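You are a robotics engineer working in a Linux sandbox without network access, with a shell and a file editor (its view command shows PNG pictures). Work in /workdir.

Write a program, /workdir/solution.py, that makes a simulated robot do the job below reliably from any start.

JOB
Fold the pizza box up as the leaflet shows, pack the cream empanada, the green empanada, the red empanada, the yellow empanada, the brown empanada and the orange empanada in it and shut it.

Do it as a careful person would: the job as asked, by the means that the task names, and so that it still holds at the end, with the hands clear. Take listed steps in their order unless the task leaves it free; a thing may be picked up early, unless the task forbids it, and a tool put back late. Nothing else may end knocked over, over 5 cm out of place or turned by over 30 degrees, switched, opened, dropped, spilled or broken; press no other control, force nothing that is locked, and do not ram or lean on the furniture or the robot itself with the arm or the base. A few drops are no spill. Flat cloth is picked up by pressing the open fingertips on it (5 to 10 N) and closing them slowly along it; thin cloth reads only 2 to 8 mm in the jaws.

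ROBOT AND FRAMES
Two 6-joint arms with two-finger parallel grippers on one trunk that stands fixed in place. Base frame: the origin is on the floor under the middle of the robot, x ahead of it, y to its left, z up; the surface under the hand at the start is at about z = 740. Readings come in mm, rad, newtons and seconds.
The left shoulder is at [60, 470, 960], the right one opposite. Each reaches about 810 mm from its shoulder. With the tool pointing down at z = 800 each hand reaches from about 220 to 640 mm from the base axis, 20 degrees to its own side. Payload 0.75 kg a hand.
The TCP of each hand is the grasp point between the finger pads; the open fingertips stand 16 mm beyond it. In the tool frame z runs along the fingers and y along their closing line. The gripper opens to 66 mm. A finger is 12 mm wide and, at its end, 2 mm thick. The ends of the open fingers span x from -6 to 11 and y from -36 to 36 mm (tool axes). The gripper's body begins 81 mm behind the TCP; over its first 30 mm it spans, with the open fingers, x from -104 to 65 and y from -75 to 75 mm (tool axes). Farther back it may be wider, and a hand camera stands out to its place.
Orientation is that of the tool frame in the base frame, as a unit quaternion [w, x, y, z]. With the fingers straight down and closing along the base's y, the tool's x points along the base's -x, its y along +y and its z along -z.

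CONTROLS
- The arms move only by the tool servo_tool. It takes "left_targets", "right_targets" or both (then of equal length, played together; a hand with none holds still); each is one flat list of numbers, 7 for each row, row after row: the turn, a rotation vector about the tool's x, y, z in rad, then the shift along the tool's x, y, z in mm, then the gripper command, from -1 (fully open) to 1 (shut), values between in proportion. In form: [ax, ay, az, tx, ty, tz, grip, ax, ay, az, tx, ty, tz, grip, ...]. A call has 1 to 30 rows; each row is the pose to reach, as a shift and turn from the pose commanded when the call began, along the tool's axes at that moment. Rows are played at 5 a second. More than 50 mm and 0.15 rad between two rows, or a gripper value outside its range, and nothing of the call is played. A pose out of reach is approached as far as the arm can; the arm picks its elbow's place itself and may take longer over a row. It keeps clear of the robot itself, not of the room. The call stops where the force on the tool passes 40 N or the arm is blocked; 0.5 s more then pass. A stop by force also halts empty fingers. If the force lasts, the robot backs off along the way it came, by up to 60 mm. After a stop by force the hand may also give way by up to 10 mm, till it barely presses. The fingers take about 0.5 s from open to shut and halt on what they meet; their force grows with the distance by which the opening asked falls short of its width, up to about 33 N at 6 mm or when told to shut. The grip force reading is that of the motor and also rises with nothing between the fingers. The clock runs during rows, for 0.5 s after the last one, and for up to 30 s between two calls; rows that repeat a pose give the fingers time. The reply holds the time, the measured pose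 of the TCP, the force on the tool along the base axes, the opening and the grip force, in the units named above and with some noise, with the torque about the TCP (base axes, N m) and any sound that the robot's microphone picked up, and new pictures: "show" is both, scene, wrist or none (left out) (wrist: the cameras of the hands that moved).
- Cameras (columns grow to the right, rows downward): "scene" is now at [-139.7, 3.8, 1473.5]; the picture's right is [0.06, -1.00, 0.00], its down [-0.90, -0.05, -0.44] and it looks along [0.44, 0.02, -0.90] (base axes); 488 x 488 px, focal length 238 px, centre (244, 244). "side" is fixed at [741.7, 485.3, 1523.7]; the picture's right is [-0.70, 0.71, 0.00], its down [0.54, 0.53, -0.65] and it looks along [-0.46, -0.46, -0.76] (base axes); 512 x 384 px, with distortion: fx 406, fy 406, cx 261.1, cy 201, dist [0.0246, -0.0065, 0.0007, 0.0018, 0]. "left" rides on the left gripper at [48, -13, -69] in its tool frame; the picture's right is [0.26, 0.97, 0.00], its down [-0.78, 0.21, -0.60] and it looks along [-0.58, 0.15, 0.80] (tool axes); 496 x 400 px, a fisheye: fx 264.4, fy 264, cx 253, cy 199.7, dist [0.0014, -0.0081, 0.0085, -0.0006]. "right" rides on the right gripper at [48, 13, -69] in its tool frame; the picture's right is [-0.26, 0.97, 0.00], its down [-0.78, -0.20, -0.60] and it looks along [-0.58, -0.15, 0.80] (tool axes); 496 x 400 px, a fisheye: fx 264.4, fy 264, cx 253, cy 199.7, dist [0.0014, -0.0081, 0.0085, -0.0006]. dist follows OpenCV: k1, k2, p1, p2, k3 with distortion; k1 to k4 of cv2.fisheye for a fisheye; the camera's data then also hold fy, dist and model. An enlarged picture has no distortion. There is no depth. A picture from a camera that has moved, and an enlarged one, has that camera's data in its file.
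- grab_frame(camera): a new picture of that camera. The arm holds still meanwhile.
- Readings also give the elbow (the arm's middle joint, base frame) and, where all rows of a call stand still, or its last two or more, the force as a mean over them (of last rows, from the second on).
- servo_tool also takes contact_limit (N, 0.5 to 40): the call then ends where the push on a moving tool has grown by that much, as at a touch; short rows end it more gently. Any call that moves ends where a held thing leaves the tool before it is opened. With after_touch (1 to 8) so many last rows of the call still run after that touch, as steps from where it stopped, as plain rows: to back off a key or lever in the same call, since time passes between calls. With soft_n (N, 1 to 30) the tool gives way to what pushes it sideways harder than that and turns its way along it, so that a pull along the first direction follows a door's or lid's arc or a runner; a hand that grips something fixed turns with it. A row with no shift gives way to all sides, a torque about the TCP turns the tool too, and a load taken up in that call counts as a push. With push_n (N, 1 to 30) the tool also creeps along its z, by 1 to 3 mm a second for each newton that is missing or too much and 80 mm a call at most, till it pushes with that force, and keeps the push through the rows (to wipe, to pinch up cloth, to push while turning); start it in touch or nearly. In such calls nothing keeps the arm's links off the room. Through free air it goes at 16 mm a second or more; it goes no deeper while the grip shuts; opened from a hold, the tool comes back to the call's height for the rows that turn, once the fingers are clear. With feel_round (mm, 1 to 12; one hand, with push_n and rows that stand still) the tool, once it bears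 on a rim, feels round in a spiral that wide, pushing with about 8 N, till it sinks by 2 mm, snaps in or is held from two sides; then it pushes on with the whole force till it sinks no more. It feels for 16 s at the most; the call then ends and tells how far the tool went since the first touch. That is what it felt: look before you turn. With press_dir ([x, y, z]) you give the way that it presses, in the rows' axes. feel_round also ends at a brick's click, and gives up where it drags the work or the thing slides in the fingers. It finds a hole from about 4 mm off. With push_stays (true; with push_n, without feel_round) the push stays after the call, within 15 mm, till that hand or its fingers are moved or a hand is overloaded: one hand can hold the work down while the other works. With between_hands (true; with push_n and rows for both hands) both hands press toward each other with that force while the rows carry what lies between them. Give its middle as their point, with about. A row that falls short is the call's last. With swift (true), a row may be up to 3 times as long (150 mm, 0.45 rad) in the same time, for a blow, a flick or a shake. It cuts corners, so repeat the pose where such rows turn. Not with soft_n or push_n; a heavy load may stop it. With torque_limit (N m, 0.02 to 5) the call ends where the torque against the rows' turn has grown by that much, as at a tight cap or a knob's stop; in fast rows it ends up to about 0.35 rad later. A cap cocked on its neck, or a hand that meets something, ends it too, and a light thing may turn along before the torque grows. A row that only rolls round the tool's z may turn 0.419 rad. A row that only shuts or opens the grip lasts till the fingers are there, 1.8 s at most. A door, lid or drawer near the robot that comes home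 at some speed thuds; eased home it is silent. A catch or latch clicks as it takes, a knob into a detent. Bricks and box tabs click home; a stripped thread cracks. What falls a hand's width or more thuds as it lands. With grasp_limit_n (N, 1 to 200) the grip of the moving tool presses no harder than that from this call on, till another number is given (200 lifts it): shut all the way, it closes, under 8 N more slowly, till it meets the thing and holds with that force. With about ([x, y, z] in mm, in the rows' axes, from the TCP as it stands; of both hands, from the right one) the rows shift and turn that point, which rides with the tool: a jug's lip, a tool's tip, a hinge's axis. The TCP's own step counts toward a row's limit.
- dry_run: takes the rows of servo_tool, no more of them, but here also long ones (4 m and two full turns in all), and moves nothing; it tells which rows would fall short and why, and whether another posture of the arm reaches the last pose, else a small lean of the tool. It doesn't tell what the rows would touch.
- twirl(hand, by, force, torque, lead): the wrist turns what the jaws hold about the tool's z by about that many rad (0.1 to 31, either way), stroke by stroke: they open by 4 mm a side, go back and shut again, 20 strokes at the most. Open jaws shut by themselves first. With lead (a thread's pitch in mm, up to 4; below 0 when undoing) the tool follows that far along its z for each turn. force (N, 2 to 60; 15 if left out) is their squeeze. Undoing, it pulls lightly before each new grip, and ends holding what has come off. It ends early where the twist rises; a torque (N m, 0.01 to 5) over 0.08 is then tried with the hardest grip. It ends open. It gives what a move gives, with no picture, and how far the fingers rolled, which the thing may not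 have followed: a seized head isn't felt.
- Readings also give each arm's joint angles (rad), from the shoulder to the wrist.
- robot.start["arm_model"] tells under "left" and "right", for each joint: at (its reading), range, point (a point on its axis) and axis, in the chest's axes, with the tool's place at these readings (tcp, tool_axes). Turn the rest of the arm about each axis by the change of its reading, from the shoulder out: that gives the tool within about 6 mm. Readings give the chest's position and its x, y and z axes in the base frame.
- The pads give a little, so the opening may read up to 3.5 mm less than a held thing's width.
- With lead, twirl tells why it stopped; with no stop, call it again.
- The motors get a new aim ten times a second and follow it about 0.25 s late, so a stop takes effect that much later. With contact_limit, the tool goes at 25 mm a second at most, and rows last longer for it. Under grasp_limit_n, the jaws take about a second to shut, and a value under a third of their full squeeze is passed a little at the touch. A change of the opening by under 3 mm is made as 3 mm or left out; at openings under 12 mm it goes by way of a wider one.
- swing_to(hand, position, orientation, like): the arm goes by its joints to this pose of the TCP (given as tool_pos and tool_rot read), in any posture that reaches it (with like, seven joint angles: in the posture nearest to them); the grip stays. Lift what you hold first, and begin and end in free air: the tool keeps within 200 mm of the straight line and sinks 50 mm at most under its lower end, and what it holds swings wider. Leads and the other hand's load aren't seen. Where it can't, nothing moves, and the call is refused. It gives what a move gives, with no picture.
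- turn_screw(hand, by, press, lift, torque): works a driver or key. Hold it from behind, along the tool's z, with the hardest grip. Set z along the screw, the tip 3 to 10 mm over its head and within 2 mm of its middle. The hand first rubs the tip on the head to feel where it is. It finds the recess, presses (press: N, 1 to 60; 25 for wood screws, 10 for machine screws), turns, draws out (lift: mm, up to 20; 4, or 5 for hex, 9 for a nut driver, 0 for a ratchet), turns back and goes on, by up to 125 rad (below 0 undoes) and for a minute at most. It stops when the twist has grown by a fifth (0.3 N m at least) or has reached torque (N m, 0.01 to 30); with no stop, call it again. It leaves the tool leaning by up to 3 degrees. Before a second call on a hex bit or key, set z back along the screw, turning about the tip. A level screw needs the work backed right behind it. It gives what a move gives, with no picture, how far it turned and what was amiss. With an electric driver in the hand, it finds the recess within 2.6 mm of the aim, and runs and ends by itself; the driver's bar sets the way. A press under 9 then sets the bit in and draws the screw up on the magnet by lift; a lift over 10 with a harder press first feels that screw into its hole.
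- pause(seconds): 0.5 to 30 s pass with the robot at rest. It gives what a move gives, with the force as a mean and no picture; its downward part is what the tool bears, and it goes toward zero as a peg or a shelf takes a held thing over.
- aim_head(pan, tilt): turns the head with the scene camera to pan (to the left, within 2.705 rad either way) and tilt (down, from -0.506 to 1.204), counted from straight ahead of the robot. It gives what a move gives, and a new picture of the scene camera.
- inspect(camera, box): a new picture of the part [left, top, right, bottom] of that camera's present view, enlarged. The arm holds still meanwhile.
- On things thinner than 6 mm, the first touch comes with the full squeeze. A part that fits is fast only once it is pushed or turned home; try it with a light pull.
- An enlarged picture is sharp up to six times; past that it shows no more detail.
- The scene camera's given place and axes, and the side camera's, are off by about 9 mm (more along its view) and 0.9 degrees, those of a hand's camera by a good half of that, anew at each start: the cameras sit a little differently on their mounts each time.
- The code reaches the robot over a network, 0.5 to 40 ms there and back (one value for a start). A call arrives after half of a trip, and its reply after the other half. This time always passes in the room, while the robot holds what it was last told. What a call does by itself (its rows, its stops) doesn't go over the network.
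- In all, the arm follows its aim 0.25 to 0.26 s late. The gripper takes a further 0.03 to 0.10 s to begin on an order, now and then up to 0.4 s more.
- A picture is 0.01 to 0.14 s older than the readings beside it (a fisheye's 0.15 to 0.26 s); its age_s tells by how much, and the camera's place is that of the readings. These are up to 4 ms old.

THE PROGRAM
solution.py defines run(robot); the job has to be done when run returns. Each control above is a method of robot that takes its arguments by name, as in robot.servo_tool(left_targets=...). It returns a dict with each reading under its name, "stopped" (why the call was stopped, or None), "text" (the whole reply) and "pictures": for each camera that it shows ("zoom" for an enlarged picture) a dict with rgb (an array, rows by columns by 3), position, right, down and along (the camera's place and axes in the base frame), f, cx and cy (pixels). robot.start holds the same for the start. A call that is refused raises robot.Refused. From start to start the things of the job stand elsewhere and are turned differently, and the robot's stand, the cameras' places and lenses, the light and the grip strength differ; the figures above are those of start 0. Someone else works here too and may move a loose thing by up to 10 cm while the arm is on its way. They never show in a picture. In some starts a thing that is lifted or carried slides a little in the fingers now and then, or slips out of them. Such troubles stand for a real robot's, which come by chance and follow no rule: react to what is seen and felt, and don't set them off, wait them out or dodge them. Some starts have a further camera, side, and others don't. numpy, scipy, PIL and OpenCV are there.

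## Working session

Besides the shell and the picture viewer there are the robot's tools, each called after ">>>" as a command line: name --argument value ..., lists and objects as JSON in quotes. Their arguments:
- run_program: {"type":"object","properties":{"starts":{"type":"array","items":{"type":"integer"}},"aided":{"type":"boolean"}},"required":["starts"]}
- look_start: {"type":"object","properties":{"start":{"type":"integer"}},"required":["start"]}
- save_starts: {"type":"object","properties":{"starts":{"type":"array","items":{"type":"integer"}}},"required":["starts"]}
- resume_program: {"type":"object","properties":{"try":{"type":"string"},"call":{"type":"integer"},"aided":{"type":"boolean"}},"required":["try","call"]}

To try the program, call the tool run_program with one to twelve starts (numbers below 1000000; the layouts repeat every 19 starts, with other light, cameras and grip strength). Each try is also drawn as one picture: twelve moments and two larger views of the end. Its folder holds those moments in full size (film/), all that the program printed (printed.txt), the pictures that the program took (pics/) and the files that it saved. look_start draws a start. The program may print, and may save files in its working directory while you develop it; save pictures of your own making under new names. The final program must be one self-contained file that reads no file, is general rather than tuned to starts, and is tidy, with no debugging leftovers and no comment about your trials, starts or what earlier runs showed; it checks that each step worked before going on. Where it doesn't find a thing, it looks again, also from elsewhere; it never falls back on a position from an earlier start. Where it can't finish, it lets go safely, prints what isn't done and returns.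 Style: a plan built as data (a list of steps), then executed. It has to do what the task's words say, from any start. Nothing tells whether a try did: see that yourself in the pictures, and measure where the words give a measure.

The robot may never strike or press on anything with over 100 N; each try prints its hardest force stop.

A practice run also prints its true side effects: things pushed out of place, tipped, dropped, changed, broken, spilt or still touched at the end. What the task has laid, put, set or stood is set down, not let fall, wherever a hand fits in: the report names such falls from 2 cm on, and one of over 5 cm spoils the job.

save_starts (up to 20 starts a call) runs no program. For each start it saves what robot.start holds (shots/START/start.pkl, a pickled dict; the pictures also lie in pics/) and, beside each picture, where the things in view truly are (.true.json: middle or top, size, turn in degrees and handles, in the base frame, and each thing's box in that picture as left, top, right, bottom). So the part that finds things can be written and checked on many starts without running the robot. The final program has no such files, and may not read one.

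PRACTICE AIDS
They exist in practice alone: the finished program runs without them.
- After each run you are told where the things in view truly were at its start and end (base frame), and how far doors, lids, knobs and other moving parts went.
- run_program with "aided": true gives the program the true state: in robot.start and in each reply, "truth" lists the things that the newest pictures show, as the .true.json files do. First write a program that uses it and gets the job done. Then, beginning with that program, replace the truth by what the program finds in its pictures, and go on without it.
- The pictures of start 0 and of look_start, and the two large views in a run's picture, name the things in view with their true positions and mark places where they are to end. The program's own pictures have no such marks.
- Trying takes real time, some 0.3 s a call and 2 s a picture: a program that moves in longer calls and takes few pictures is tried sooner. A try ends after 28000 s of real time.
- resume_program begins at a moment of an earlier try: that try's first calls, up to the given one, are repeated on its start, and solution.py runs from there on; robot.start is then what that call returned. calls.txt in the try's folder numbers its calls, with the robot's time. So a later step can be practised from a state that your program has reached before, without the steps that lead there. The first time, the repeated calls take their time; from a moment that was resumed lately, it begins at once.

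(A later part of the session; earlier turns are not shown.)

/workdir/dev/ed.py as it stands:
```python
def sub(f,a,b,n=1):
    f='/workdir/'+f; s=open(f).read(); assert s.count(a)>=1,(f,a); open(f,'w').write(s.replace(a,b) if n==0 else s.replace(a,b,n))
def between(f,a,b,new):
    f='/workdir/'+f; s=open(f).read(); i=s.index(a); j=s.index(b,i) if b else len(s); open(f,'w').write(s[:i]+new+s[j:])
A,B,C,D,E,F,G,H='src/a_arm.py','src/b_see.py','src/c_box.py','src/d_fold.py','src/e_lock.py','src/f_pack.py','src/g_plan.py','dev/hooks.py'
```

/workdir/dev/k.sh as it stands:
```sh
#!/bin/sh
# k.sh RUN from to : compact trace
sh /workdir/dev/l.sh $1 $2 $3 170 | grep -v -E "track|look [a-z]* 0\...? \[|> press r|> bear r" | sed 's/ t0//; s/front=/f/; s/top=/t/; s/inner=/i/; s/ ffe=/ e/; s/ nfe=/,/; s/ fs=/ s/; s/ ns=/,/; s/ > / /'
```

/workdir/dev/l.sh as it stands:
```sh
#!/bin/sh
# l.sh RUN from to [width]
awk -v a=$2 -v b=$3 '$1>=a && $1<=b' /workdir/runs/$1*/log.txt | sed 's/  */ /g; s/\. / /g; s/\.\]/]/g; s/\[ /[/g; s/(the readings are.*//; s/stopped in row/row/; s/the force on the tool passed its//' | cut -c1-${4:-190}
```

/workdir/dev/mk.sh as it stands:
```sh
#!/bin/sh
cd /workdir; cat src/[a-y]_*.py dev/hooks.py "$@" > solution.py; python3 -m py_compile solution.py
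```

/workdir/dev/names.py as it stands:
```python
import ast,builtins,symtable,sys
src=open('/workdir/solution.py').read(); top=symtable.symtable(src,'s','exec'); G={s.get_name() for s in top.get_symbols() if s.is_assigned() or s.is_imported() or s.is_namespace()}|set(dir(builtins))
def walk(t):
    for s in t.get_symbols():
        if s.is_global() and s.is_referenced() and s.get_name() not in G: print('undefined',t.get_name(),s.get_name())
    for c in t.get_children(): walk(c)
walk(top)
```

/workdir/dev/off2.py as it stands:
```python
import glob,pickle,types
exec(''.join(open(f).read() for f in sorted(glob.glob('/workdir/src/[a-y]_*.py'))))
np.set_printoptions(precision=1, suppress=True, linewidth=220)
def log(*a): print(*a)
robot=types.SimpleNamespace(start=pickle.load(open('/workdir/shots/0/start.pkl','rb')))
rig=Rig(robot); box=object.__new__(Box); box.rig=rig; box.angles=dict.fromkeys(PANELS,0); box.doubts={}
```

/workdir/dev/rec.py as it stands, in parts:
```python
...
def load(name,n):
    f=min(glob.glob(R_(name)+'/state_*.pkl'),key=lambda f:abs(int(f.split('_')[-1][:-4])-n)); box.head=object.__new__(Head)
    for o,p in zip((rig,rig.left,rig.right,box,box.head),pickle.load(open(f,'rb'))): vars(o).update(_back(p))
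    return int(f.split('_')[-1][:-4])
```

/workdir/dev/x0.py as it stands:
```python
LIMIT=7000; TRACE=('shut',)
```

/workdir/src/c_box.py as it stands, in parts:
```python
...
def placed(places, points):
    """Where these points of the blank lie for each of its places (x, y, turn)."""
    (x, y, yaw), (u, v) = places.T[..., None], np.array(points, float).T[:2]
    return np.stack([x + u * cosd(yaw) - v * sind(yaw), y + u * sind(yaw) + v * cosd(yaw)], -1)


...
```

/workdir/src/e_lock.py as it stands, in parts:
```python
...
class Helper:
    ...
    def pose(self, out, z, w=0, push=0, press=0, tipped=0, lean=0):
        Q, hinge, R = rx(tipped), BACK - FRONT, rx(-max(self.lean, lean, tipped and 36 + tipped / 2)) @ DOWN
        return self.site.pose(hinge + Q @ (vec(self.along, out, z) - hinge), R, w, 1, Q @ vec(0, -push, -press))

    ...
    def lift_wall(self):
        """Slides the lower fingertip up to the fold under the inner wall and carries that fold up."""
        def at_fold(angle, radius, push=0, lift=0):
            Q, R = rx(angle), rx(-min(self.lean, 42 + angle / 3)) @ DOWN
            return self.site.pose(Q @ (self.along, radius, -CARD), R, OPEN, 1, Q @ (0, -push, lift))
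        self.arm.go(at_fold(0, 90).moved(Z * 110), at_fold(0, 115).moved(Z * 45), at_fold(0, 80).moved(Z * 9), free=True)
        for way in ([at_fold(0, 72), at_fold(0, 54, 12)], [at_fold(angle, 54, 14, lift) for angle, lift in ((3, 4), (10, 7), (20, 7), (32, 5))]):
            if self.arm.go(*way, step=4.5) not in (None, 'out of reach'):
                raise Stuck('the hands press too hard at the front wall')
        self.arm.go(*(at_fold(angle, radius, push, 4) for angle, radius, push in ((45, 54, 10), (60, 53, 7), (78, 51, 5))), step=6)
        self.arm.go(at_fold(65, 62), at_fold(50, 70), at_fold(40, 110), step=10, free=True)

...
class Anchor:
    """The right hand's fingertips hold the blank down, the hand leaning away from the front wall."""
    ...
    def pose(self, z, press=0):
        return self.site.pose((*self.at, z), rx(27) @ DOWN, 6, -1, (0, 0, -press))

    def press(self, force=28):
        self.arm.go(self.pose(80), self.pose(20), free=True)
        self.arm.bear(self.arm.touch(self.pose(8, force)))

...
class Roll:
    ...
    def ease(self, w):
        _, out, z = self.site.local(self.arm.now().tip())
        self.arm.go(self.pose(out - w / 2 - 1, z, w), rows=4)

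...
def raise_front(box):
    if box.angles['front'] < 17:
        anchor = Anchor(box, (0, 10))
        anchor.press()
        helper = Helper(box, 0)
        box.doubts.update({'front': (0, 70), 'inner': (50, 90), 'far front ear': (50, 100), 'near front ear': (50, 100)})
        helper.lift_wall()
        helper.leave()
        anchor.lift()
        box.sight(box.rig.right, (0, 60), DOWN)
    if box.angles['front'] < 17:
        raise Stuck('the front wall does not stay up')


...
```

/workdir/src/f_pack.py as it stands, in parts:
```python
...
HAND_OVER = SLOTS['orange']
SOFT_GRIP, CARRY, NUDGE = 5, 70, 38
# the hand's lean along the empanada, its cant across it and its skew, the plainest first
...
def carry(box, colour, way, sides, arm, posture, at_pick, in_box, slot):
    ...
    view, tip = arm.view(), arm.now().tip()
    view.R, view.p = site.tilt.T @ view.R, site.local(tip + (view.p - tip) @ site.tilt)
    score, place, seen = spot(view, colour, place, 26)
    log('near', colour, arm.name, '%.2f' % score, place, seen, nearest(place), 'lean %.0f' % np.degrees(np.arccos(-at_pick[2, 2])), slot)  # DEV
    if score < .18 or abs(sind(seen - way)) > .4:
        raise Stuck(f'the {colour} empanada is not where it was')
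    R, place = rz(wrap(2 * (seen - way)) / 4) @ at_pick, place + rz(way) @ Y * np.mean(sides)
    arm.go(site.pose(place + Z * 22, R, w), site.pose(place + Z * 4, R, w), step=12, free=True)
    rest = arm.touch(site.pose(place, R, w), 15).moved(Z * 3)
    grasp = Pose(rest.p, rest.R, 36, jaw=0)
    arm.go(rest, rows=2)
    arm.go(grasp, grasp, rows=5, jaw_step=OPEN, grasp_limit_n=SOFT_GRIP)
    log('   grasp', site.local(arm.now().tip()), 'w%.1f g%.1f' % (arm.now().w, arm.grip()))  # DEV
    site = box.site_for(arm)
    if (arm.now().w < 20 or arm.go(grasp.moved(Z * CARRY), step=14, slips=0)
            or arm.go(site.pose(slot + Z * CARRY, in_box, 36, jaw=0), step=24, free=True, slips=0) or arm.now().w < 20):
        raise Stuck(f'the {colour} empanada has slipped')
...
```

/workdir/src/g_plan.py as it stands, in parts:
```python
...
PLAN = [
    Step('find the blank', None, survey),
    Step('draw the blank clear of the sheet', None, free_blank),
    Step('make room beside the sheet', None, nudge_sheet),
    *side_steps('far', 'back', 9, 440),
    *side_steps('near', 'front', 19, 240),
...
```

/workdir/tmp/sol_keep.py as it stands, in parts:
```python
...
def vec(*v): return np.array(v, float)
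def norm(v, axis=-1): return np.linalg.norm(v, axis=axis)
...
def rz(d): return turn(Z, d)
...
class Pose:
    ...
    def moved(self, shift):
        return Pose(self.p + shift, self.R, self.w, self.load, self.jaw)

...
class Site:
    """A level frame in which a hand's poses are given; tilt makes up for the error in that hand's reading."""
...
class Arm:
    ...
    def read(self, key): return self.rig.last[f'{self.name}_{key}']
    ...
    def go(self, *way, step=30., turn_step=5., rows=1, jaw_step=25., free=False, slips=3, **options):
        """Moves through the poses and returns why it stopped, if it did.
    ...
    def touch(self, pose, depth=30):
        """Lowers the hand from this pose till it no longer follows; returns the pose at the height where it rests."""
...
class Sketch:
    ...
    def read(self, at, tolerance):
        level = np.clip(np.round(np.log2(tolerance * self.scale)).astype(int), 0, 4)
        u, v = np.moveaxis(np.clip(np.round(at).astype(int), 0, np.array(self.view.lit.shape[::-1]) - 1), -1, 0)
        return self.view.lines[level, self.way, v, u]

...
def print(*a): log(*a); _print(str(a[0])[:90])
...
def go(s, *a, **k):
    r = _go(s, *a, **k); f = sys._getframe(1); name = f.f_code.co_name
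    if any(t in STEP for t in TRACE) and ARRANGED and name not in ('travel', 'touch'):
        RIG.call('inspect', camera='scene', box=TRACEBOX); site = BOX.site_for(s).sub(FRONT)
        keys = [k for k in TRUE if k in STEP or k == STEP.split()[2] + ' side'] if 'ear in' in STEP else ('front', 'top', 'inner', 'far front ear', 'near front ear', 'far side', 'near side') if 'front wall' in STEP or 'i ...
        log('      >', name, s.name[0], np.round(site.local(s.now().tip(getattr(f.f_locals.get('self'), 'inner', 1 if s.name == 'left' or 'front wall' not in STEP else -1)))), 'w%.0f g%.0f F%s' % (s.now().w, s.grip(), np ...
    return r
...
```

```bash
cd /workdir; sh dev/k.sh 144_start73 0 9999 | cut -c1-150 | head -60
```

```text
504 STEP crease the inner wall sim 746 real 0 [407 -539 -11] s77,85 e71,67 fbe=68 nbe=77
529 arranged [325.3 -287 4.7] strain 0.0 crowd 0.0
536 hold_down l [4 60 24] w0 g21 F[-1 3 2] [332 -288 4] e71,68 s79,84 
543 bear l [2 68 1] w0 g21 F[4 -8 10] [330 -281 4] e71,68 s79,84 
545 bear l [1 69 1] w0 g21 F[5 -9 15] [329 -280 4] e71,68 s79,84 
547 bear l [1 70 1] w0 g21 F[2 -4 20] [329 -280 4] e71,68 s79,84 
554 take r [125 -135 22] w30 g0 F[1 -0 1] [329 -280 4] e71,68 s79,84' 
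556 take r [107 -136 18] w2 g27 F[2 0 -0] [329 -280 4] e71,68 s80,84' 
558 swing r [107 -63 152] w2 g27 F[-6 -8 -1] [325 -226 4 t51] f8 t15 i29 e70,67 s81,84' 
561 swing r [106 -109 101] w2 g27 F[3 1 -1] [328 -262 4 t29] f8 t5 i16 e70,67 s80,84' 
563 leave l [-14 171 121] w0 g21 F[3 -5 -1] [328 -262 5 t28] f7' t4 i17 e70,67 s80,84' 
565 swing r [108 -136 21] w2 g27 F[1 0 3] [329 -282 5 t1] f7' i13 e70,67' s79,84' 
567 let_go r [133 -137 62] w30 g0 F[-1 0 -3] [329 -282 5] i13 e70,67' s79,84' 
569 let_go r [24 -100 149] w66 g0 F[3 2 0] [329 -282 5] i13 e70,67 s79,84 
575 measure inner 12/?
580 measure inner 12/13
580 STEP fold the inner wall up sim 843 real 153 [329 -282 5] s79,84 i13 e70,67 fbe=64 nbe=86
580 arranged [322 -281.3 6.3] strain 0.0 crowd 0.0
609 measure inner 31/33
609 inner c -1.5:1.10 w65 g10 F3,23 |4 w-1 g12 F14,25 |10 w-2 g14 F13,25 |19 w-2 g12 F15,27 |30 w-1 g11 F14,27 |44 w-2 g11 F9,29 => 31 [333 -299 6] s7
626 measure inner 68/69
626 inner flatten to 135 d19 w15/13 g1 F 7,17 9,15 9,15 7,24 8,23 => 68 [328 -301 5] s79,84 i69 e70,67 fbe=64' nbe=86
626 STEP raise the front wall sim 916 real 270 [328 -301 5] s79,84 i69 e70,67 fbe=64 nbe=86
626 arranged [321.5 -300.3 5.4] strain 1.3 crowd 0.0
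650 ! row 3 (right hand):  limit at 40 N 
655 measure front 28/31 inner 76/70 ffe 68/71 nfe 67/68
655 STEP roll the front wall over sim 957 real 332 [334 -303 4] s76,78 f31 i70 e71,68 fbe=64 nbe=86
667 arranged [339.7 -237.2 5.4] strain 0.0 crowd 0.0
688 measure front 77/86 BAD inner 67/70
690 measure front 91/94 inner 66/68
693 measure front 92/93 inner 66/71
695 measure front 79/90 BAD inner 78/78
697 measure front 79/92 BAD inner 81/80
699 measure front 79/94 BAD inner 87/81
700 ! row 4 (right hand):  limit at 43 N 
701 measure front 91/93 inner 80/83
703 measure front 88/89 inner 89/96
705 measure front 90/90 inner 114/113
711 measure front 88/90 inner 122/122
714 ! row 3 (left hand): the held thing left the tool; the commanded pose is now the measured one
717 ! row 6 (left hand): the held thing left the tool; the commanded pose is now the measured one
718 ! row 1 (right hand): the held thing left the tool; the commanded pose is now the measured one
736 ! heard: click, click
745 measure front 90/89
747 STEP the end now sim 1093 real 585 [348 -241 2] s89,89 f89 t89 i90 e90,90 fbe=63 nbe=86
750 END sim 1096 real 588 [348 -241 2] s89,89 f89 t89 i90 e90',90 fbe=63' nbe=86
```

```bash
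cd /workdir; sh dev/mk.sh dev/x0.py; python3 dev/names.py
```

```text
(no output)
```

>>> run_program --starts '[84,62]' --aided true

```text
start 84: the program ran to its end; ended at 1843 s after 1283 calls; force stops 1, the hardest at 44 N; side effects: none; picture: runs/145_start84/film.png
truly, at the start (base frame, mm): pizza box middle [410.0, -341.0, 742.0], turned 173.0 degrees; empanada middle [356.0, 41.0, 756.0], turned -160.0 degrees; pizza box inside top [410.0, -343.0, 743.0], turned 173.0 degrees; empanada middle [451.0, 69.0, 755.0], turned -170.0 degrees; empanada middle [378.0, -34.0, 756.0], turned -167.0 degrees; empanada middle [473.0, -6.0, 756.0], turned -157.0 degrees; empanada middle [400.0, -109.0, 757.0], turned -159.0 degrees; empanada middle [494.0, -81.0, 757.0], turned -168.0 degrees; pizza box front wall middle [426.0, -211.0, 742.0], turned to 0.0 degrees (shut 90.0, open 0.0); pizza box left side middle [535.0, -356.0, 742.0], turned to -0.0 degrees (shut 90.0, open 0.0); pizza box right side middle [285.0, -326.0, 742.0], turned to 0.0 degrees (shut 90.0, open 0.0); pizza box back wall middle [395.0, -471.0, 742.0], turned to 0.0 degrees (shut 90.0, open 0.0); pizza box wall top middle [429.0, -184.0, 742.0], turned to -0.0 degrees (shut 90.0, open 0.0); pizza box left front ear middle [550.0, -224.0, 742.0], turned to -0.0 degrees (shut 90.0, open 0.0); pizza box inner wall middle [432.0, -157.0, 742.0], turned to -0.0 degrees (shut 90.0, open 0.0); pizza box right front ear middle [301.0, -195.0, 742.0], turned to -0.0 degrees (shut 90.0, open 0.0)
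truly, at the end (base frame, mm): pizza box middle [329.0, -258.0, 741.0], turned -179.0 degrees; empanada middle [377.0, -299.0, 753.0], turned -89.0 degrees; pizza box inside top [329.0, -259.0, 743.0], turned -179.0 degrees; empanada middle [280.0, -296.0, 753.0], turned -97.0 degrees; empanada middle [330.0, -303.0, 753.0], turned 91.0 degrees; empanada middle [382.0, -212.0, 753.0], turned -90.0 degrees; empanada middle [328.0, -215.0, 753.0], turned -90.0 degrees; empanada middle [278.0, -214.0, 753.0], turned -88.0 degrees; right succulent trough middle [585.0, 485.0, 798.0], turned -90.0 degrees; pizza box back wall middle [331.0, -365.0, 766.0], turned to 87.5 degrees (shut 90.0, open 0.0); pizza box right back ear middle [257.0, -363.0, 766.0], turned to 89.6 degrees (shut 90.0, open 0.0); pizza box left back ear middle [405.0, -360.0, 765.0], turned to 89.5 degrees (shut 90.0, open 0.0); pizza box lid middle [329.0, -265.0, 786.0], turned to 94.4 degrees (shut 90.0, open 0.0)
truly, parts that move: pizza box front wall turns from 90 (shut) to 0 (open) degrees: 0 at the start, -6 to 90.6 on the way, 89.5 at the end; pizza box left side turns from 90 (shut) to 0 (open) degrees: -0 at the start, -0 to 150.5 on the way, 90.9 at the end; pizza box right side turns from 90 (shut) to 0 (open) degrees: 0 at the start, -0.1 to 143.8 on the way, 89.6 at the end; pizza box back wall turns from 90 (shut) to 0 (open) degrees: 0 at the start, -5.9 to 90.6 on the way, 87.5 at the end; pizza box wall top turns from 90 (shut) to 0 (open) degrees: -0 at the start, -0.2 to 83 on the way, 80.8 at the end; pizza box left front ear turns from 90 (shut) to 0 (open) degrees: -0 at the start, -36 to 133.8 on the way, 89.6 at the end; pizza box inner wall turns from 90 (shut) to 0 (open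) degrees: -0 at the start, -0.1 to 131.5 on the way, 98.3 at the end; pizza box right front ear turns from 90 (shut) to 0 (open) degrees: -0 at the start, -18.5 to 149.8 on the way, 89.6 at the end
3 troubles

start 62: the program ran to its end; ended at 1633 s after 1077 calls; force stops 2, the hardest at 40 N; side effects: none; picture: runs/145_start62/film.png
truly, at the start (base frame, mm): pizza box middle [477.0, -319.0, 741.0], turned 142.0 degrees; empanada middle [405.0, 211.0, 754.0], turned -143.0 degrees; pizza box inside top [476.0, -320.0, 743.0], turned 142.0 degrees; empanada middle [487.0, 265.0, 754.0], turned -153.0 degrees; empanada middle [447.0, 145.0, 754.0], turned -150.0 degrees; empanada middle [530.0, 199.0, 754.0], turned -140.0 degrees; empanada middle [490.0, 80.0, 754.0], turned -142.0 degrees; empanada middle [572.0, 134.0, 754.0], turned -151.0 degrees; pizza box right side middle [378.0, -241.0, 741.0], turned to 0.0 degrees (shut 90.0, open 0.0); pizza box right front ear middle [459.0, -137.0, 741.0], turned to 0.0 degrees (shut 90.0, open 0.0); baking sheet middle [488.0, 174.0, 744.0], turned -147.0 degrees; pizza box right back ear middle [298.0, -344.0, 741.0], turned to 0.0 degrees (shut 90.0, open 0.0); pizza box front wall middle [557.0, -215.0, 741.0], turned to -0.0 degrees (shut 90.0, open 0.0); pizza box wall top middle [574.0, -194.0, 741.0], turned to 0.0 degrees (shut 90.0, open 0.0); pizza box inner wall middle [591.0, -172.0, 741.0], turned to 0.0 degrees (shut 90.0, open 0.0); pizza box back wall middle [397.0, -422.0, 741.0], turned to -0.0 degrees (shut 90.0, open 0.0)
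truly, at the end (base frame, mm): pizza box middle [342.0, -76.0, 741.0], turned -175.0 degrees; empanada middle [399.0, -113.0, 753.0], turned -83.0 degrees; pizza box inside top [342.0, -78.0, 743.0], turned -175.0 degrees; empanada middle [296.0, -124.0, 753.0], turned 95.0 degrees; empanada middle [345.0, -120.0, 753.0], turned -86.0 degrees; empanada middle [392.0, -35.0, 753.0], turned 94.0 degrees; empanada middle [339.0, -38.0, 753.0], turned -85.0 degrees; empanada middle [288.0, -40.0, 753.0], turned 96.0 degrees; baking sheet middle [488.0, 174.0, 744.0], turned -147.0 degrees; right succulent trough middle [635.0, 585.0, 798.0], turned -90.0 degrees; pizza box wall top middle [334.0, 27.0, 790.0], turned to 80.7 degrees (shut 90.0, open 0.0)
truly, parts that move: pizza box right side turns from 90 (shut) to 0 (open) degrees: 0 at the start, -0.1 to 151.8 on the way, 89.6 at the end; pizza box right front ear turns from 90 (shut) to 0 (open) degrees: 0 at the start, -41.8 to 147.2 on the way, 89.6 at the end; pizza box right back ear turns from 90 (shut) to 0 (open) degrees: 0 at the start, -42.3 to 172 on the way, 89.4 at the end; pizza box front wall turns from 90 (shut) to 0 (open) degrees: -0 at the start, -6.4 to 90.6 on the way, 89.5 at the end; pizza box wall top turns from 90 (shut) to 0 (open) degrees: 0 at the start, -0.1 to 81.4 on the way, 80.7 at the end; pizza box inner wall turns from 90 (shut) to 0 (open) degrees: 0 at the start, 0 to 136.1 on the way, 98.7 at the end; pizza box back wall turns from 90 (shut) to 0 (open) degrees: -0 at the start, -5 to 90.6 on the way, 87.5 at the end; pizza box lid flap turns from 90 (shut) to 0 (open) degrees: 0 at the start, 0 to 106.5 on the way, 85 at the end
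solution.py:1773: RuntimeWarning: invalid value encountered in arccos
  log('near', colour, arm.name, '%.2f' % score, place, seen, nearest(place), 'lean %.0f' % np.degrees(np.arccos(-at_pick[2, 2])), slot)  # DEV
2 troubles
```

```bash
cd /workdir; cat dev/s.py | head -30; python3 dev/s.py 145; grep -E "nudge" runs/145_start84/log.txt
```

```text
#!/usr/bin/env python3
"""s.py RUN : one line per step"""
import sys,glob,re
for d in sorted(glob.glob('/workdir/runs/%s*'%sys.argv[1])):
    out=''
    for l in open(d+'/log.txt'):
        m=re.match(r'(\d+) STEP (.*?) (\d?) sim (\d+)',l)
        if m: out+=' | %s%s@%s'%(''.join(w[0] for w in m[2].split() if w!='the'),m[3],m[1]); continue
        m=re.match(r'\d+ ([a-z ]+?) (c |flatten|land|w\d).*=> (-?\d+)',l)
        if m: out+=' %s%s'%({'c ':'s','flatten':'f','land':''}.get(m[2],'b'),m[3])
        elif 'TROUBLE' in l: out+=' T<%s>'%l.split('TROUBLE')[1].strip()[4:26]
        elif 'passed its limit' in l: out+='!'
        elif 'out of reach' in l: out+='R'
        elif 'BAD' in l: out+='?'
        elif 'WEAK' in l: out+='w'
        elif ' END ' in l or 'ENOUGH' in l or 'Error' in l: out+=' '+l.strip()[:60]
    print(d.split('/')[-1],out)
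145_start62  | fb@2 | dbcos@19 | mrbs@19 | lfbe@19 s16 | sfs@48 s26 | rfs@76 s29 f63 f75!! f90 | lnfe@186 s17 | sns@216 s30 | rns@244 s33 f67 f77 f89 | tnfei@326 73 | tnbei@347 72 | tfbei@367 70 | tffei@387 69 | ciw@429 s17 | fiwu@457 s51 f81 | rfw@502 | rfwo@544 | tfbei@602 92 | tnbei@621 96 | bbwu@641 | bfwu@686 b50 | ffwi@701 f91 | bnwu@724 b44 | fnwi@752 f88 | ffi@773 b53 | rbw@788 | sbts@803 | pce@820 T<cream empanada has sli> | pce1@836 T<cream empanada has sli> | pce2@854 | pge@882 | pre@907 | pye@932 | pbe@957 | poe@982 | ce@1006 | sl@1018? 1077 END sim 1634 real 2394 [342 -76 5 t0] fs=90 ns=90 fw=91
145_start84  | fb@2 | dbcos@19 | mrbs@54 | lfbe@85 s14 | sfs@116 s28 | rfs@146 s31 f65 f87 | lnfe@218 s13 | sns@262 s26 | rns@290 s32 f66 f84 | tnfei@354 76 | tnbei@375RRRR 67 | tfbei@409 69 | tffei@429 68 | ciw@449 s18 | fiwu@491 s46 f78 | rfw@537 T<front wall does not st> | rfw1@582! T<hands press too hard a> | rfw2@611? | rfwo@661 | tfbei@737 91 | tnbei@757 94 | bbwu@789 T<back crease has not gi> | bbwu1@835 | bfwu@871 b51 | ffwi@901 f95 | bnwu@922 b45 | fnwi@951 f89 | ffi@972 b53 | rbw@987 | sbts@1003 | pce@1031 | pge@1059 | pre@1084 | pye@1109 | pbe@1135 | poe@1161 | ce@1186 | sl@1198???? 1283 END sim 1843 real 2720 [329 -258 1 t0] fs=91 ns=90 fw=9
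58 nudge [ 431.  -164.3  740. ] -8 0.0
71 nudge [ 431.  -164.3  740. ] 30.0 22.040367006422052
84 nudge [ 431.  -164.3  740. ] 45.95963299357795 36.74083407992922
```

View /workdir/runs/145_start84/film.png

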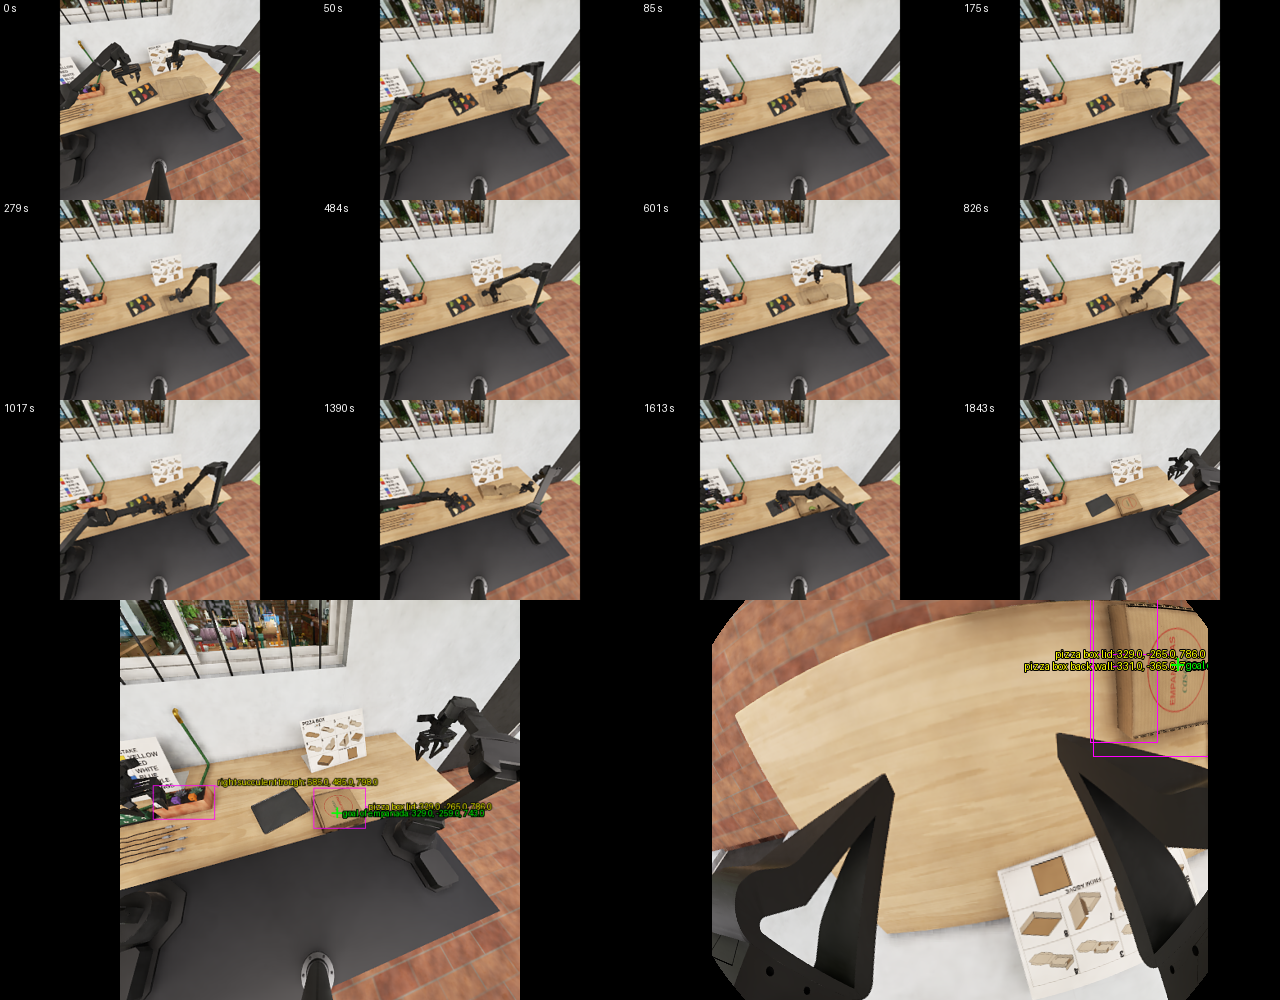

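```bash
cd /workdir; sh dev/l.sh 145_start62 818 882 170 | grep -v -E "track|STEP"; echo; sh dev/l.sh 145_start84 537 661 150 | grep -v track; sh dev/l.sh 145_start84 789 871 150 | grep -v track;  sh dev/l.sh 145_start84 375 409 200 | grep -v track
```

```text
823 find cream 24 0.81 [403 209 750] 215 true-[2 2 4] yaw 217 tilt 0
829 near cream left 0.52 [397 209 750] 215 true-[8 2 4] yaw 217 tilt 0 lean 31 [51 -44 0]
834 grasp [398.9 208.7 759.2] w29.2 g4.6
835 ! row 4 (left hand): the held thing left the tool; the commanded pose is now the measured one
835 TROUBLE the cream empanada has slipped
841 find cream 24 0.80 [405 205 750] 215 true-[2 2 4] yaw 216 tilt 0
847 near cream left 0.51 [399 205 750] 215 true-[8 2 4] yaw 216 tilt 0 lean 31 [51 -44 0]
852 grasp [399.1 206.9 753.7] w34.8 g3.7
853 ! row 5 (left hand): the held thing left the tool; the commanded pose is now the measured one
853 TROUBLE the cream empanada has slipped
859 find cream 24 0.81 [403 207 750] 210 true-[2 2 4] yaw 213 tilt 0
865 near cream left 0.51 [397 207 750] 210 true-[8 2 4] yaw 213 tilt 0 lean 31 [51 -44 0]
870 grasp [396.7 207.8 755 ] w34.8 g3.4
874 look left 0.56 [3.1 -2.5 2.8] [-1.9 0.4 0.5]
876 set [54.9 -45.9 9.5] w34.8 g3.7 [-2.6 5 3.3]
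881 find cream 24 0.42 [398.4 -102.7 750 ] 275 true-[2.6 1.7 3 ] yaw 276 tilt 0

537 look right 0.58 [-3.6 7.3 -3.6] [-0.6 -3.1 0.5]
537 measure inner 78/77
537 inner flatten to 135 d25 w17/18 g0 F 7,16 6,16 2,23 2,22 7,20 => 78 [306 -349 5 t0] fs=84 ns=80 top=3 inner=77 ffe=68 nfe=76 fbe=68' nbe=67
537 STEP raise the front wall sim 794 real 1219 [306 -349 5 t0] fs=84 ns=80 top=3 inner=77 ffe=68 nfe=76 fbe=68 nbe=67
542 look right 0.64 [-1.6 5.7 1 ] [-0.7 -2.7 0.8]
550 arranged [333.7 -315.4 4.5] strain 3.0 crowd 0.0
554 look right 0.62 [-0.1 5.9 1 ] [-0.6 -2.6 0.3]
570 look left 0.59 [-3 1.6 -2 ] [0.8 -4.6 -4.5]
582 look right 0.65 [-0.5 6.4 -2.2] [-0.4 -3.1 -0 ]
582 measure front 5/0 inner 69/76 ffe 66/68 nfe 75/76
582 TROUBLE the front wall does not stay up
582 STEP raise the front wall 1 sim 854 real 1312 [329 -320 5 t0] fs=84 ns=80 inner=76 ffe=68 nfe=76 fbe=67 nbe=67
587 arranged [330.6 -321.6 4.3] strain 3.4 crowd 0.0
592 look right 0.63 [0.7 4.4 -1.4] [-0.9 -2.9 0.1]
606 look left 0.57 [-4.6 0.9 -4.2] [0.6 -4.9 -4.5]
609 ! row 5 (right hand):  limit at 44 N 
609 TROUBLE the hands press too hard at the front wall
611 STEP raise the front wall 2 sim 896 real 1369 [328 -334 5 t0] fs=84 ns=80 inner=76 ffe=68 nfe=76 fbe=67 nbe=67
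618 measure front 1/1 inner 74/? ffe 65/68 nfe 74/76
623 look right 0.66 [-0 4.7 -1.5] [-1 -2.9 0.2]
623 measure front 9/1 BAD inner 66/76 ffe 66/68 nfe 74/76
631 arranged [332.6 -315.6 4.5] strain 3.0 crowd 0.0
635 look right 0.62 [-0.4 4.9 -1.7] [-0.8 -3 0.2]
649 look left 0.57 [-3.9 0.7 -4.1] [0.6 -4.8 -4.5]
661 look right 0.65 [-1.1 6.5 -0 ] [-0.1 -3.2 0.1]
661 measure front 28/32 inner 86/75 ffe 64/68 nfe 75/77
661 STEP roll the front wall over sim 966 real 1468 [330 -319 5 t0] fs=76 ns=78 front=32 top=3 inner=75 ffe=68 nfe=77 fbe=67 nbe=66
789 look right 0.56 [-3.5 2.6 0.9] [-1.5 -2.9 0.5]
789 measure nbe 94/93 ns 88/89
789 near back ear land 22-12 20-12 23-11 7+11 9+12 => 94
789 STEP bend the back wall up sim 1154 real 1741 [361 -253 2 t0] fs=89 ns=89 front=90 top=82 inner=97 ffe=90 nfe=90 fbe=90 nbe=93
794 look right 0.65 [-0.6 5.8 -2.1] [-0.4 -2.8 0.1]
802 arranged [345.6 -247.4 2.5] strain 19.6 crowd 0.0
807 look right 0.63 [-0.2 3.3 0.4] [-1.3 -2.5 0.1]
812 look left 0.62 [-2.3 5.1 -4.3] [0.8 -3.4 -5.6]
835 look right 0.56 [-1.1 -0.5 2.1] [-1.5 -3.2 0.5]
835 measure back 7/9
835 TROUBLE the back crease has not given
835 STEP bend the back wall up 1 sim 1222 real 1822 [344 -255 2 t0] fs=89 ns=89 front=90 top=82 inner=98 back=9 ffe=90 nfe=90 fbe=89 nbe=92
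840 arranged [346.2 -257.6 1.9] strain 22.1 crowd 0.0
845 look right 0.62 [-0.5 2.6 -0.3] [-1.4 -2.6 0.2]
850 look left 0.62 [-3.4 6 -5.4] [0.3 -3.8 -5.6]
871 look right 0.60 [-1.8 -1.1 1.5] [-1.5 -3 0.4]
871 measure back 10/12
871 STEP bend the far wing up sim 1276 real 1886 [346 -265 2 t0] fs=89 ns=89 front=90 top=81 inner=98 back=12 ffe=90 nfe=90 fbe=89 nbe=92
375 look right 0.55 [0.5 3.1 1.2] [-0.6 -2.5 0.5]
375 measure nfe 76/77 ns 80/80
375 near front ear land 15-11 21-14 21-11 16-11 8+11 => 76
375 STEP turn the near back ear in sim 545 real 827 [430 -369 -3 t0] fs=87 ns=80 ffe=-14 nfe=77 fbe=-10 nbe=-3
379 look right 0.61 [0.7 2.6 1.5] [-1.2 -2.1 0.5]
387 arranged [460.5 -408.2 -3.5] strain 0.0 crowd 0.0
392 look right 0.64 [-0 -1.6 -0.2] [-1.8 -1.4 0.4]
395 look right 0.57 [5.1 3.6 1.1] [-0.9 -2.2 1.4]
401 ! right hand out of reach, approached as far as the arm can: row 2 (row 2: joint 6 at its end (1 is at the shoulder); short by 3.0 mm and 0.07 rad)
402 ! right hand out of reach, approached as far as the arm can: row 2 (row 2: joint 6 at its end (1 is at the shoulder); short by 1.0 mm and 0.07 rad)
403 ! right hand out of reach, approached as far as the arm can: row 2 (row 2: joint 6 at its end (1 is at the shoulder); short by 2.0 mm and 0.052 rad)
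404 ! right hand out of reach, approached as far as the arm can: row 2 (row 2: joint 6 at its end (1 is at the shoulder); short by 30.0 mm and 0.017 rad)
409 look right 0.64 [-2 0.3 -1 ] [-2.3 -2 0.3]
409 measure nbe 67/67 ns 80/80
409 near back ear land 8+13 8+13 17-11 22-12 19+10 => 67
409 STEP turn the far back ear in sim 591 real 895 [446 -385 1 t0] fs=87 ns=80 ffe=-14 nfe=76 fbe=-10 nbe=67
409 arranged [446.7 -388.1 0.5] strain 0.0 crowd 0.0
```

```bash
cd /workdir; for r in runs/13[0-8]_* runs/14[0-5]_*; do [ -f $r/log.txt ] || continue; a=$(grep -E "STEP raise the front wall" $r/log.txt | sed -E 's/.*\[(.*) t[0-9]+.?\].*inner=([0-9]+).*/(\1) i\2/' | tr '\n' ' '); b=$(grep -E "STEP roll the front" $r/log.txt | head -1 | sed -E 's/.*front=([0-9]+).*/f\1/'); n=$(grep -c " grasp " $r/log.txt); s=$(grep -c "has slipped" $r/log.txt); t=$(grep -E "STEP bend the far wing up  " $r/log.txt | head -1 | sed -E 's/.*\[(.*) t[0-9]+.?\].*back=([0-9]+).*/(\1) b\2/'); [ -n "$a$t" ] && echo "${r#runs/} $a $b | $t | grasps $n slips $s"; done | cut -c1-170
```

```text
130_start24   | (338 -71 -4) b19 | grasps 0 slips 0
138_start38 (389 -246 10) i60  f33 | (308 -143 8) b20 | grasps 2 slips 0
138_start39 (415 -270 10) i76  f28 | (331 -151 7) b21 | grasps 6 slips 0
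138_start40 (442 -385 -4) i64  f34 | (350 -163 3) b20 | grasps 8 slips 2
138_start41 (369 -232 1) i81  f32 | (370 -98 -2) b19 | grasps 6 slips 0
138_start42 (378 -233 15) i67 (379 -236 15) i67 (381 -238 15) i67 (390 -291 15) i67   |  | grasps 0 slips 0
138_start44 (417 -339 10) i79  f33 | (314 -140 6) b20 | grasps 9 slips 1
138_start45 (388 -261 0) i73 (387 -262 0) i73 (388 -263 0) i73 (387 -265 0) i73   |  | grasps 0 slips 0
138_start46 (436 -419 4) i62 (314 -299 16) i65 (309 -298 14) i64 (306 -296 13) i63   |  | grasps 0 slips 0
138_start48 (362 -247 12) i79  f30 | (309 -149 9) b20 | grasps 7 slips 0
138_start51 (354 -286 3) i75  f32 | (291 -50 5) b17 | grasps 9 slips 0
138_start52 (428 -381 2) i73 (320 -297 3) i75 (325 -300 3) i75 (328 -302 3) i75   |  | grasps 0 slips 0
140_start65 (365 -402 9) i76 (351 -358 9) i76 (350 -365 9) i76 (347 -360 11) i76   |  | grasps 0 slips 0
144_start73 (328 -301 5) i69  f31 |  | grasps 0 slips 0
145_start62 (400 -271 0) i80  f32 | (364 -108 -3) b20 | grasps 8 slips 2
145_start84 (306 -349 5) i77 (329 -320 5) i76 (328 -334 5) i76  f32 | (346 -265 2) b12 | grasps 6 slips 0
```

```bash
cd /workdir; cat dev/rec.py; cat dev/plansim.py
```

```text
"""offline access to recorded fits and measures"""
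exec(open('/workdir/dev/off2.py').read())
import json,os,sys
from PIL import Image,ImageDraw
def records(run):
    f=open(run+'/recs.pkl','rb')
    while True:
        try: yield pickle.load(f)
        except Exception: return
@functools.lru_cache(None)
def files(run):
    allp=sorted(glob.glob(f'{run}/pics/*.png'),key=lambda f:int(os.path.basename(f).split('_')[0]))
    return dict(zip(open(run+'/pics.txt').read().split()[::-1],allp[::-1]))
def camera(run,name):
    f=files(run)[name]; cam=json.load(open(f[:-4]+'.json')); cam['rgb']=np.array(Image.open(f).convert('RGB')); cam['file']=name; return cam
def view_of(run,rec):
    v=View(camera(run,rec[0])); v.p,v.R=rec[1],rec[2]; return v
def sketch_of(run,rec,without=()): return Sketch(view_of(run,rec),*rec[3:6],without)
def overlay(k,text='',S=480):
    im=Image.fromarray(k.view.rgb); z=S/im.width; im=im.resize((S,int(im.height*z))); d=ImageDraw.Draw(im)
    at=k.view.pixels(k.points); r=k.read(at,1.2)
    for (u,v),q in zip(at*z,r): d.ellipse((u-1.3,v-1.3,u+1.3,v+1.3),fill=(0,255,0) if q>.4 else (255,0,0))
    d.text((3,3),text,fill=(255,0,255)); return im
def montage(ims,cols=3):
    w,h=max(i.width for i in ims),max(i.height for i in ims); M=Image.new('RGB',(cols*w,h*((len(ims)+cols-1)//cols)))
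    for i,im in enumerate(ims): M.paste(im,(i%cols*w,i//cols*h))
    M.save('/workdir/tmp/m.png')
def R_(name): return sorted(glob.glob('/workdir/runs/%s*'%name))[-1]
def _back(v):
    if isinstance(v, tuple) and len(v) == 3 and isinstance(v[0], str) and v[0] == '#':
        o = object.__new__(globals()[v[1]]); vars(o).update(_back(v[2])); return o
    if isinstance(v, (list, tuple)): return type(v)(_back(x) for x in v)
    if isinstance(v, dict): return {k: _back(x) for k, x in v.items()}
    return v
def load(name,n):
    f=min(glob.glob(R_(name)+'/state_*.pkl'),key=lambda f:abs(int(f.split('_')[-1][:-4])-n)); box.head=object.__new__(Head)
    for o,p in zip((rig,rig.left,rig.right,box,box.head),pickle.load(open(f,'rb'))): vars(o).update(_back(p))
    return int(f.split('_')[-1][:-4])
exec(open('/workdir/dev/off2.py').read())
import sys
src=open('/workdir/dev/hooks.py').read(); exec(src[src.index('def _back'):src.index('STEP, ARRANGED, RESUME')])
def load(n):
    for run in sorted(glob.glob('/workdir/runs/1[1-9]*_start*'))[::-1]:
        if int(run.split('start')[-1])%19!=n: continue
        fs=sorted(glob.glob(run+'/state_*.pkl'),key=lambda f:int(f.split('_')[-1][:-4]))
        if not fs or not fs[0].endswith('_2.pkl'): continue
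        for f in fs[:3]:
            st=_back(pickle.load(open(f,'rb'))[3])
            if st.get('table'): return st
def drag(box,to): box.site=Site(vec(*to,743),box.site.axes); OUT.append('d')
def swivel(box,wall,yaw): box.site=Site(box.site.origin,rz(yaw)); OUT.append('s')
AFTER={'raise the far side':{'far side':85},'raise the near side':{'near side':85},'crease the inner':{'inner':70},'raise the front':{'front':40},'roll the':{'front':90,'top':90,'inner':90,'far side':90,'near side':90},'bend the back':{'back':14},'far wing':{'far wing':90},'near wing':{'near wing':90},'the flap':{'flap':55},'raise the back':{'back':33,'lid':10}}
for e in ('near front','near back','far front','far back'): AFTER['turn the '+e]={e+' ear':75}
for n in range(19):
    st=load(n)
    if not st: print(n,'none'); continue
    vars(box).update(st); box.angles=dict.fromkeys(PANELS,0); T=box.table
    P=grid(np.arange(0,1000,5),np.arange(-1200,700,5),0); part=(T.maps[0]>0)|(P[...,0]<T.NEAR_STRIP)|(P[...,1]<T.RIGHT_STRIP)
    T.maps[1]=5*(distance_transform_edt(part)-distance_transform_edt(~part))
    cov=-T.room(np.array([box.site.world((u,207,0)) for u in range(-96,97,12)]),True).min()
    line='%2d '%n; moves=0
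    if cov>0: box.site=box.site.sub((0,-cov-35,0))
    for i,s in enumerate(PLAN):
        if s.need:
            OUT=[]
            try: arrange(box,[l.need for l in PLAN[i:] if l.need])
            except Stuck: OUT.append('STUCK')
            here=vec(*box.site.origin[:2],bearing(box.site.axes[:,0]))[None]; a,b=strain(box,here,s.need._replace(stretch=0))[0],crowding(box,here)[0]; moves+=len(OUT)
            L=norm(placed(here,AT_FRONT)-(60,470)).max()
            e=1
            try:
                if s.act is fold: f=Flap(box,s.arguments[0]); e=f.arm.ease([f.pose(30*(l>0),l,46) for l in range(-8,45,7)])[0]
                if s.act is turn_in: f=s.arguments[0](box,s.arguments[1]); e=f.arm.ease([f.pose(*t) for t in f.SWEEP])[0]
                if s.act is bend: e=Pinch(box,s.arguments[0]).ease+.1
            except Stuck: e=-9
            nm=''.join(w[0] for w in s.name.split() if w!='the')[:5]
            if a+b>6 or e<.12 or 'roll' in s.name or 'STUCK' in OUT or 'slide' in s.name: line+=' %s:%s(%d,%d,%d)%s%s%s'%(nm,''.join(OUT),*here[0],'!%d/%d'%(a,b) if a+b>6 else '','L%d'%L if s.need.left else '','e%.2f'%e if e<.12 else '')
        for k,v in AFTER.items():
            if k in s.name: box.angles.update(v)
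    print(line,'moves',moves)
```

```bash
cd /workdir; for r in runs/138_* runs/145_*; do awk '/ near .* lean/{match($0,/near [a-z]+ [a-z]+/); a=substr($0,RSTART+5,RLENGTH-5); match($0,/true-\[[^]]*\]/); e=substr($0,RSTART+5,RLENGTH-5); match($0,/lean [0-9a-z]+/); l=substr($0,RSTART+5,RLENGTH-5)} / grasp /{match($0,/[0-9.]+ *\] w.*/); printf "\n%s %s %s L%s %s", R, a, e, l, substr($0,RSTART)} /has slipped/{printf " SLIP"} / set /{match($0,/w[0-9.]+/); printf " set %s", substr($0,RSTART,RLENGTH)}' R=${r#runs/1??_start} $r/log.txt; done | sed 's/  */ /g; s/\. / /g' | awk '!/L(0|nan) / || /SLIP/'
```

```text
38 cream left [ 2 19 4.] L30 750 ] w34.2 g2.6 set w34.2
38 green left [-2 12 4.] L20 750.4] w34.2 g3.8 set w34.6
39 cream left [6 2 4.] L31 754.4] w35.1 g3.5 set w35.1
39 green left [6 2 4.] L20 751.2] w32.8 g5.3 set w32.8
39 red left [ 5 11 4.] L30 753.2] w34.3 g3.0 set w34.3
39 yellow left [ 6 -1 4.] L10 747.7] w32.8 g5.6 set w32.8
40 cream right [7 2 4.] L30 747.1] w34.8 g3.9 set w34.8
40 green right [ 7 -17 4.] L31 752.4] w34.0 g4.4 set w34.0
40 red right [ 5 -20 4.] L42 757.3] w32.8 g4.7 SLIP
40 red right [ 4 -21 4.] L31 756.1] w34.8 g3.5 set w34.8
40 yellow left [2 4 4.] L30 751.6] w35.6 g3.4 SLIP
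40 yellow left [3 4 4.] L30 750.1] w35.2 g3.3 set w35.2
40 brown left [1 0 4.] L20 744 ] w35.2 g4.1 set w35.2
40 orange left [ 0 -3 4.] L20 744.5] w35.4 g4.2 set w35.4
41 cream left [18 6 4.] L30 746 ] w34.6 g3.5 set w34.6
41 green left [6 0 4.] L20 742.9] w33.8 g4.6 set w33.8
41 red left [ 6 -3 4.] L20 744.9] w34.2 g3.8 set w34.2
41 yellow left [4 0 4.] L20 744.3] w34.2 g3.6 set w34.2
41 brown left [ 0 -1 4.] L7 750 ] w34.4 g3.3 set w34.4
41 orange left [ 3 -4 4.] L42 747 ] w34.0 g3.5 set w33.8
44 cream left [-7 2 4.] L12 752.9] w35.1 g3.5 set w35.1
44 green right [-13 11 4.] L20 744.8] w34.8 g3.8 set w35.1
44 red left [-5 -8 4.] L12 750.3] w34.0 g3.8 set w34.0
44 yellow left [-3 -3 4.] L20 751.7] w34.8 g3.8 set w34.8
44 brown left [ -4 -10 4.] L10 749.1] w34.8 g3.7 set w34.8
44 orange left [0 1 4.] L12 753.7] w35.1 g2.5 SLIP
44 orange left [-1 -3 6.] L12 744.7] w34.0 g3.8 set w34.0
48 cream left [ 5 -3 4.] L10 754.1] w35.6 g3.6 set w35.6
48 green left [15 5 4.] L31 756.5] w35.3 g2.8 set w35.3
48 red right [5 7 4.] L42 748 ] w37.6 g3.4 set w36.0
48 yellow left [ 5 -3 4.] L30 754.1] w35.6 g3.2 set w35.6
48 brown left [ 6 -4 4.] L20 753 ] w35.6 g3.5 set w35.6
48 orange left [11 -1 4.] L20 751.2] w35.3 g3.1 set w35.6
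51 cream left [-9 15 4.] L30 753.5] w33.9 g3.9 set w33.9
51 green left [7 9 4.] L30 751.7] w34.0 g4.2 set w33.9
51 red left [ 9 11 4.] L30 752.6] w33.0 g5.2 set w33.8
51 yellow left [3 9 4.] L30 752.8] w34.8 g2.9 set w34.8
51 brown right [ 8 -2 4.] L20 749.1] w34.2 g3.6 set w34.2
51 orange left [ 9 10 4.] L42 756.6] w33.2 g4.8 set w33.2
62 cream left [8 2 4.] L31 759.2] w29.2 g4.6 SLIP
62 cream left [8 2 4.] L31 753.7] w34.8 g3.7 SLIP
62 cream left [8 2 4.] L31 755 ] w34.8 g3.4 set w34.8
62 green left [ 6 -2 4.] L20 748.4] w33.2 g5.1 set w33.2
62 red left [ 2 -2 4.] L30 748.7] w34.8 g3.3 set w34.8
62 yellow left [7 0 4.] L10 746 ] w35.0 g3.7 set w34.8
62 orange left [ 5 -1 4.] L12 749.9] w34.0 g4.3 set w34.0
84 cream right [ 0 -2 4.] L20 744.5] w34.0 g3.5 set w34.0
84 green right [ 2 -1 4.] L42 747.5] w36.4 g2.9 set w36.0
84 yellow right [2 1 4.] L30 744.5] w34.7 g2.8 set w34.7
84 orange right [1 0 4.] L20 744 ] w34.3 g3.7 set w34.3
```

```bash
cd /workdir; cat > tmp/e.py <<'E'
exec(open('dev/ed.py').read())
between(E,'        self.arm.go(at_fold(0, 90).moved','            if self.arm.go(*way, step=4.5)','''        self.arm.go(at_fold(0, 90).moved(Z * 110), at_fold(0, 115).moved(Z * 45), at_fold(0, 80).moved(Z * 14), free=True)
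        self.site.origin[2] += self.arm.touch(at_fold(0, 70).moved(Z * 6)).p[2] - at_fold(0, 70).p[2]
        for way in ([at_fold(0, 68, 3, -3), at_fold(0, 54, 13, -2)],
                    [at_fold(angle, 54, 14, lift) for angle, lift in ((3, 4), (10, 7), (20, 7), (32, 5))]):
''')
sub(E,'''        anchor = Anchor(box, (0, 10))
        anchor.press()''','''        anchor = Anchor(box, (0, 10))
        anchor.press(24)''')
sub(F,'SOFT_GRIP, CARRY, NUDGE = 5, 70, 38','SOFT_GRIP, CARRY, NUDGE = 5.5, 70, 38')
sub(F,'15).moved(Z * 3)','15).moved(Z * 2)')
sub(F,"np.arccos(-at_pick[2, 2])","np.arccos(min(-at_pick[2, 2], 1))")
sub('dev/plansim.py',"'crease the inner':","'fold the inner':")
E
python3 tmp/e.py; cat > tmp/o.py <<'E'
exec(open('/workdir/dev/rec.py').read())
load('145_start84',387)
box.rig.right.error*=0
for s in PLAN:
    if s.act is turn_in:
        out=[]
        for x,y,yaw in itertools.product(range(300,541,40),range(-520,-100,70),(-15,0,15)):
            box.site=Site(vec(x,y,743),rz(yaw)); here=vec(x,y,yaw)[None]
            tips=placed(here,s.need.right)[0]; r=norm(tips-(60,-470))
            if tips[:,0].min()<226 or r.min()<240 or r.max()>565: continue
            f=s.arguments[0](box,s.arguments[1]); e=f.arm.ease([f.pose(*t) for t in f.SWEEP])[0]; out.append((r.min(),e))
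        out=np.array(out); print(s.name,[ '%d:%.2f'%(lo,out[(out[:,0]>=lo)&(out[:,0]<lo+30),1].min()) for lo in range(240,560,30) if ((out[:,0]>=lo)&(out[:,0]<lo+30)).any()])
E
python3 tmp/o.py
```

```text
turn the near front ear in ['240:0.09', '270:0.20', '300:0.27', '330:0.34', '360:0.40', '390:0.42', '420:0.38', '450:0.30', '480:0.25', '510:0.17']
turn the near back ear in ['240:0.11', '270:0.09', '300:0.17', '330:0.32', '360:0.27', '390:0.23', '420:0.18']
turn the far back ear in ['360:0.39', '390:0.29', '420:0.37', '450:0.47', '480:0.43', '510:0.35', '540:0.22']
turn the far front ear in ['360:0.37', '390:0.29', '420:0.33', '450:0.37', '480:0.41', '510:0.34', '540:0.23']
tuck the far back ear in ['240:0.17', '270:0.24', '300:0.30', '330:0.51', '360:0.35', '390:0.39']
tuck the near back ear in ['240:0.19', '270:0.19', '300:0.19', '330:0.29', '360:0.19', '390:0.53', '420:0.47']
```

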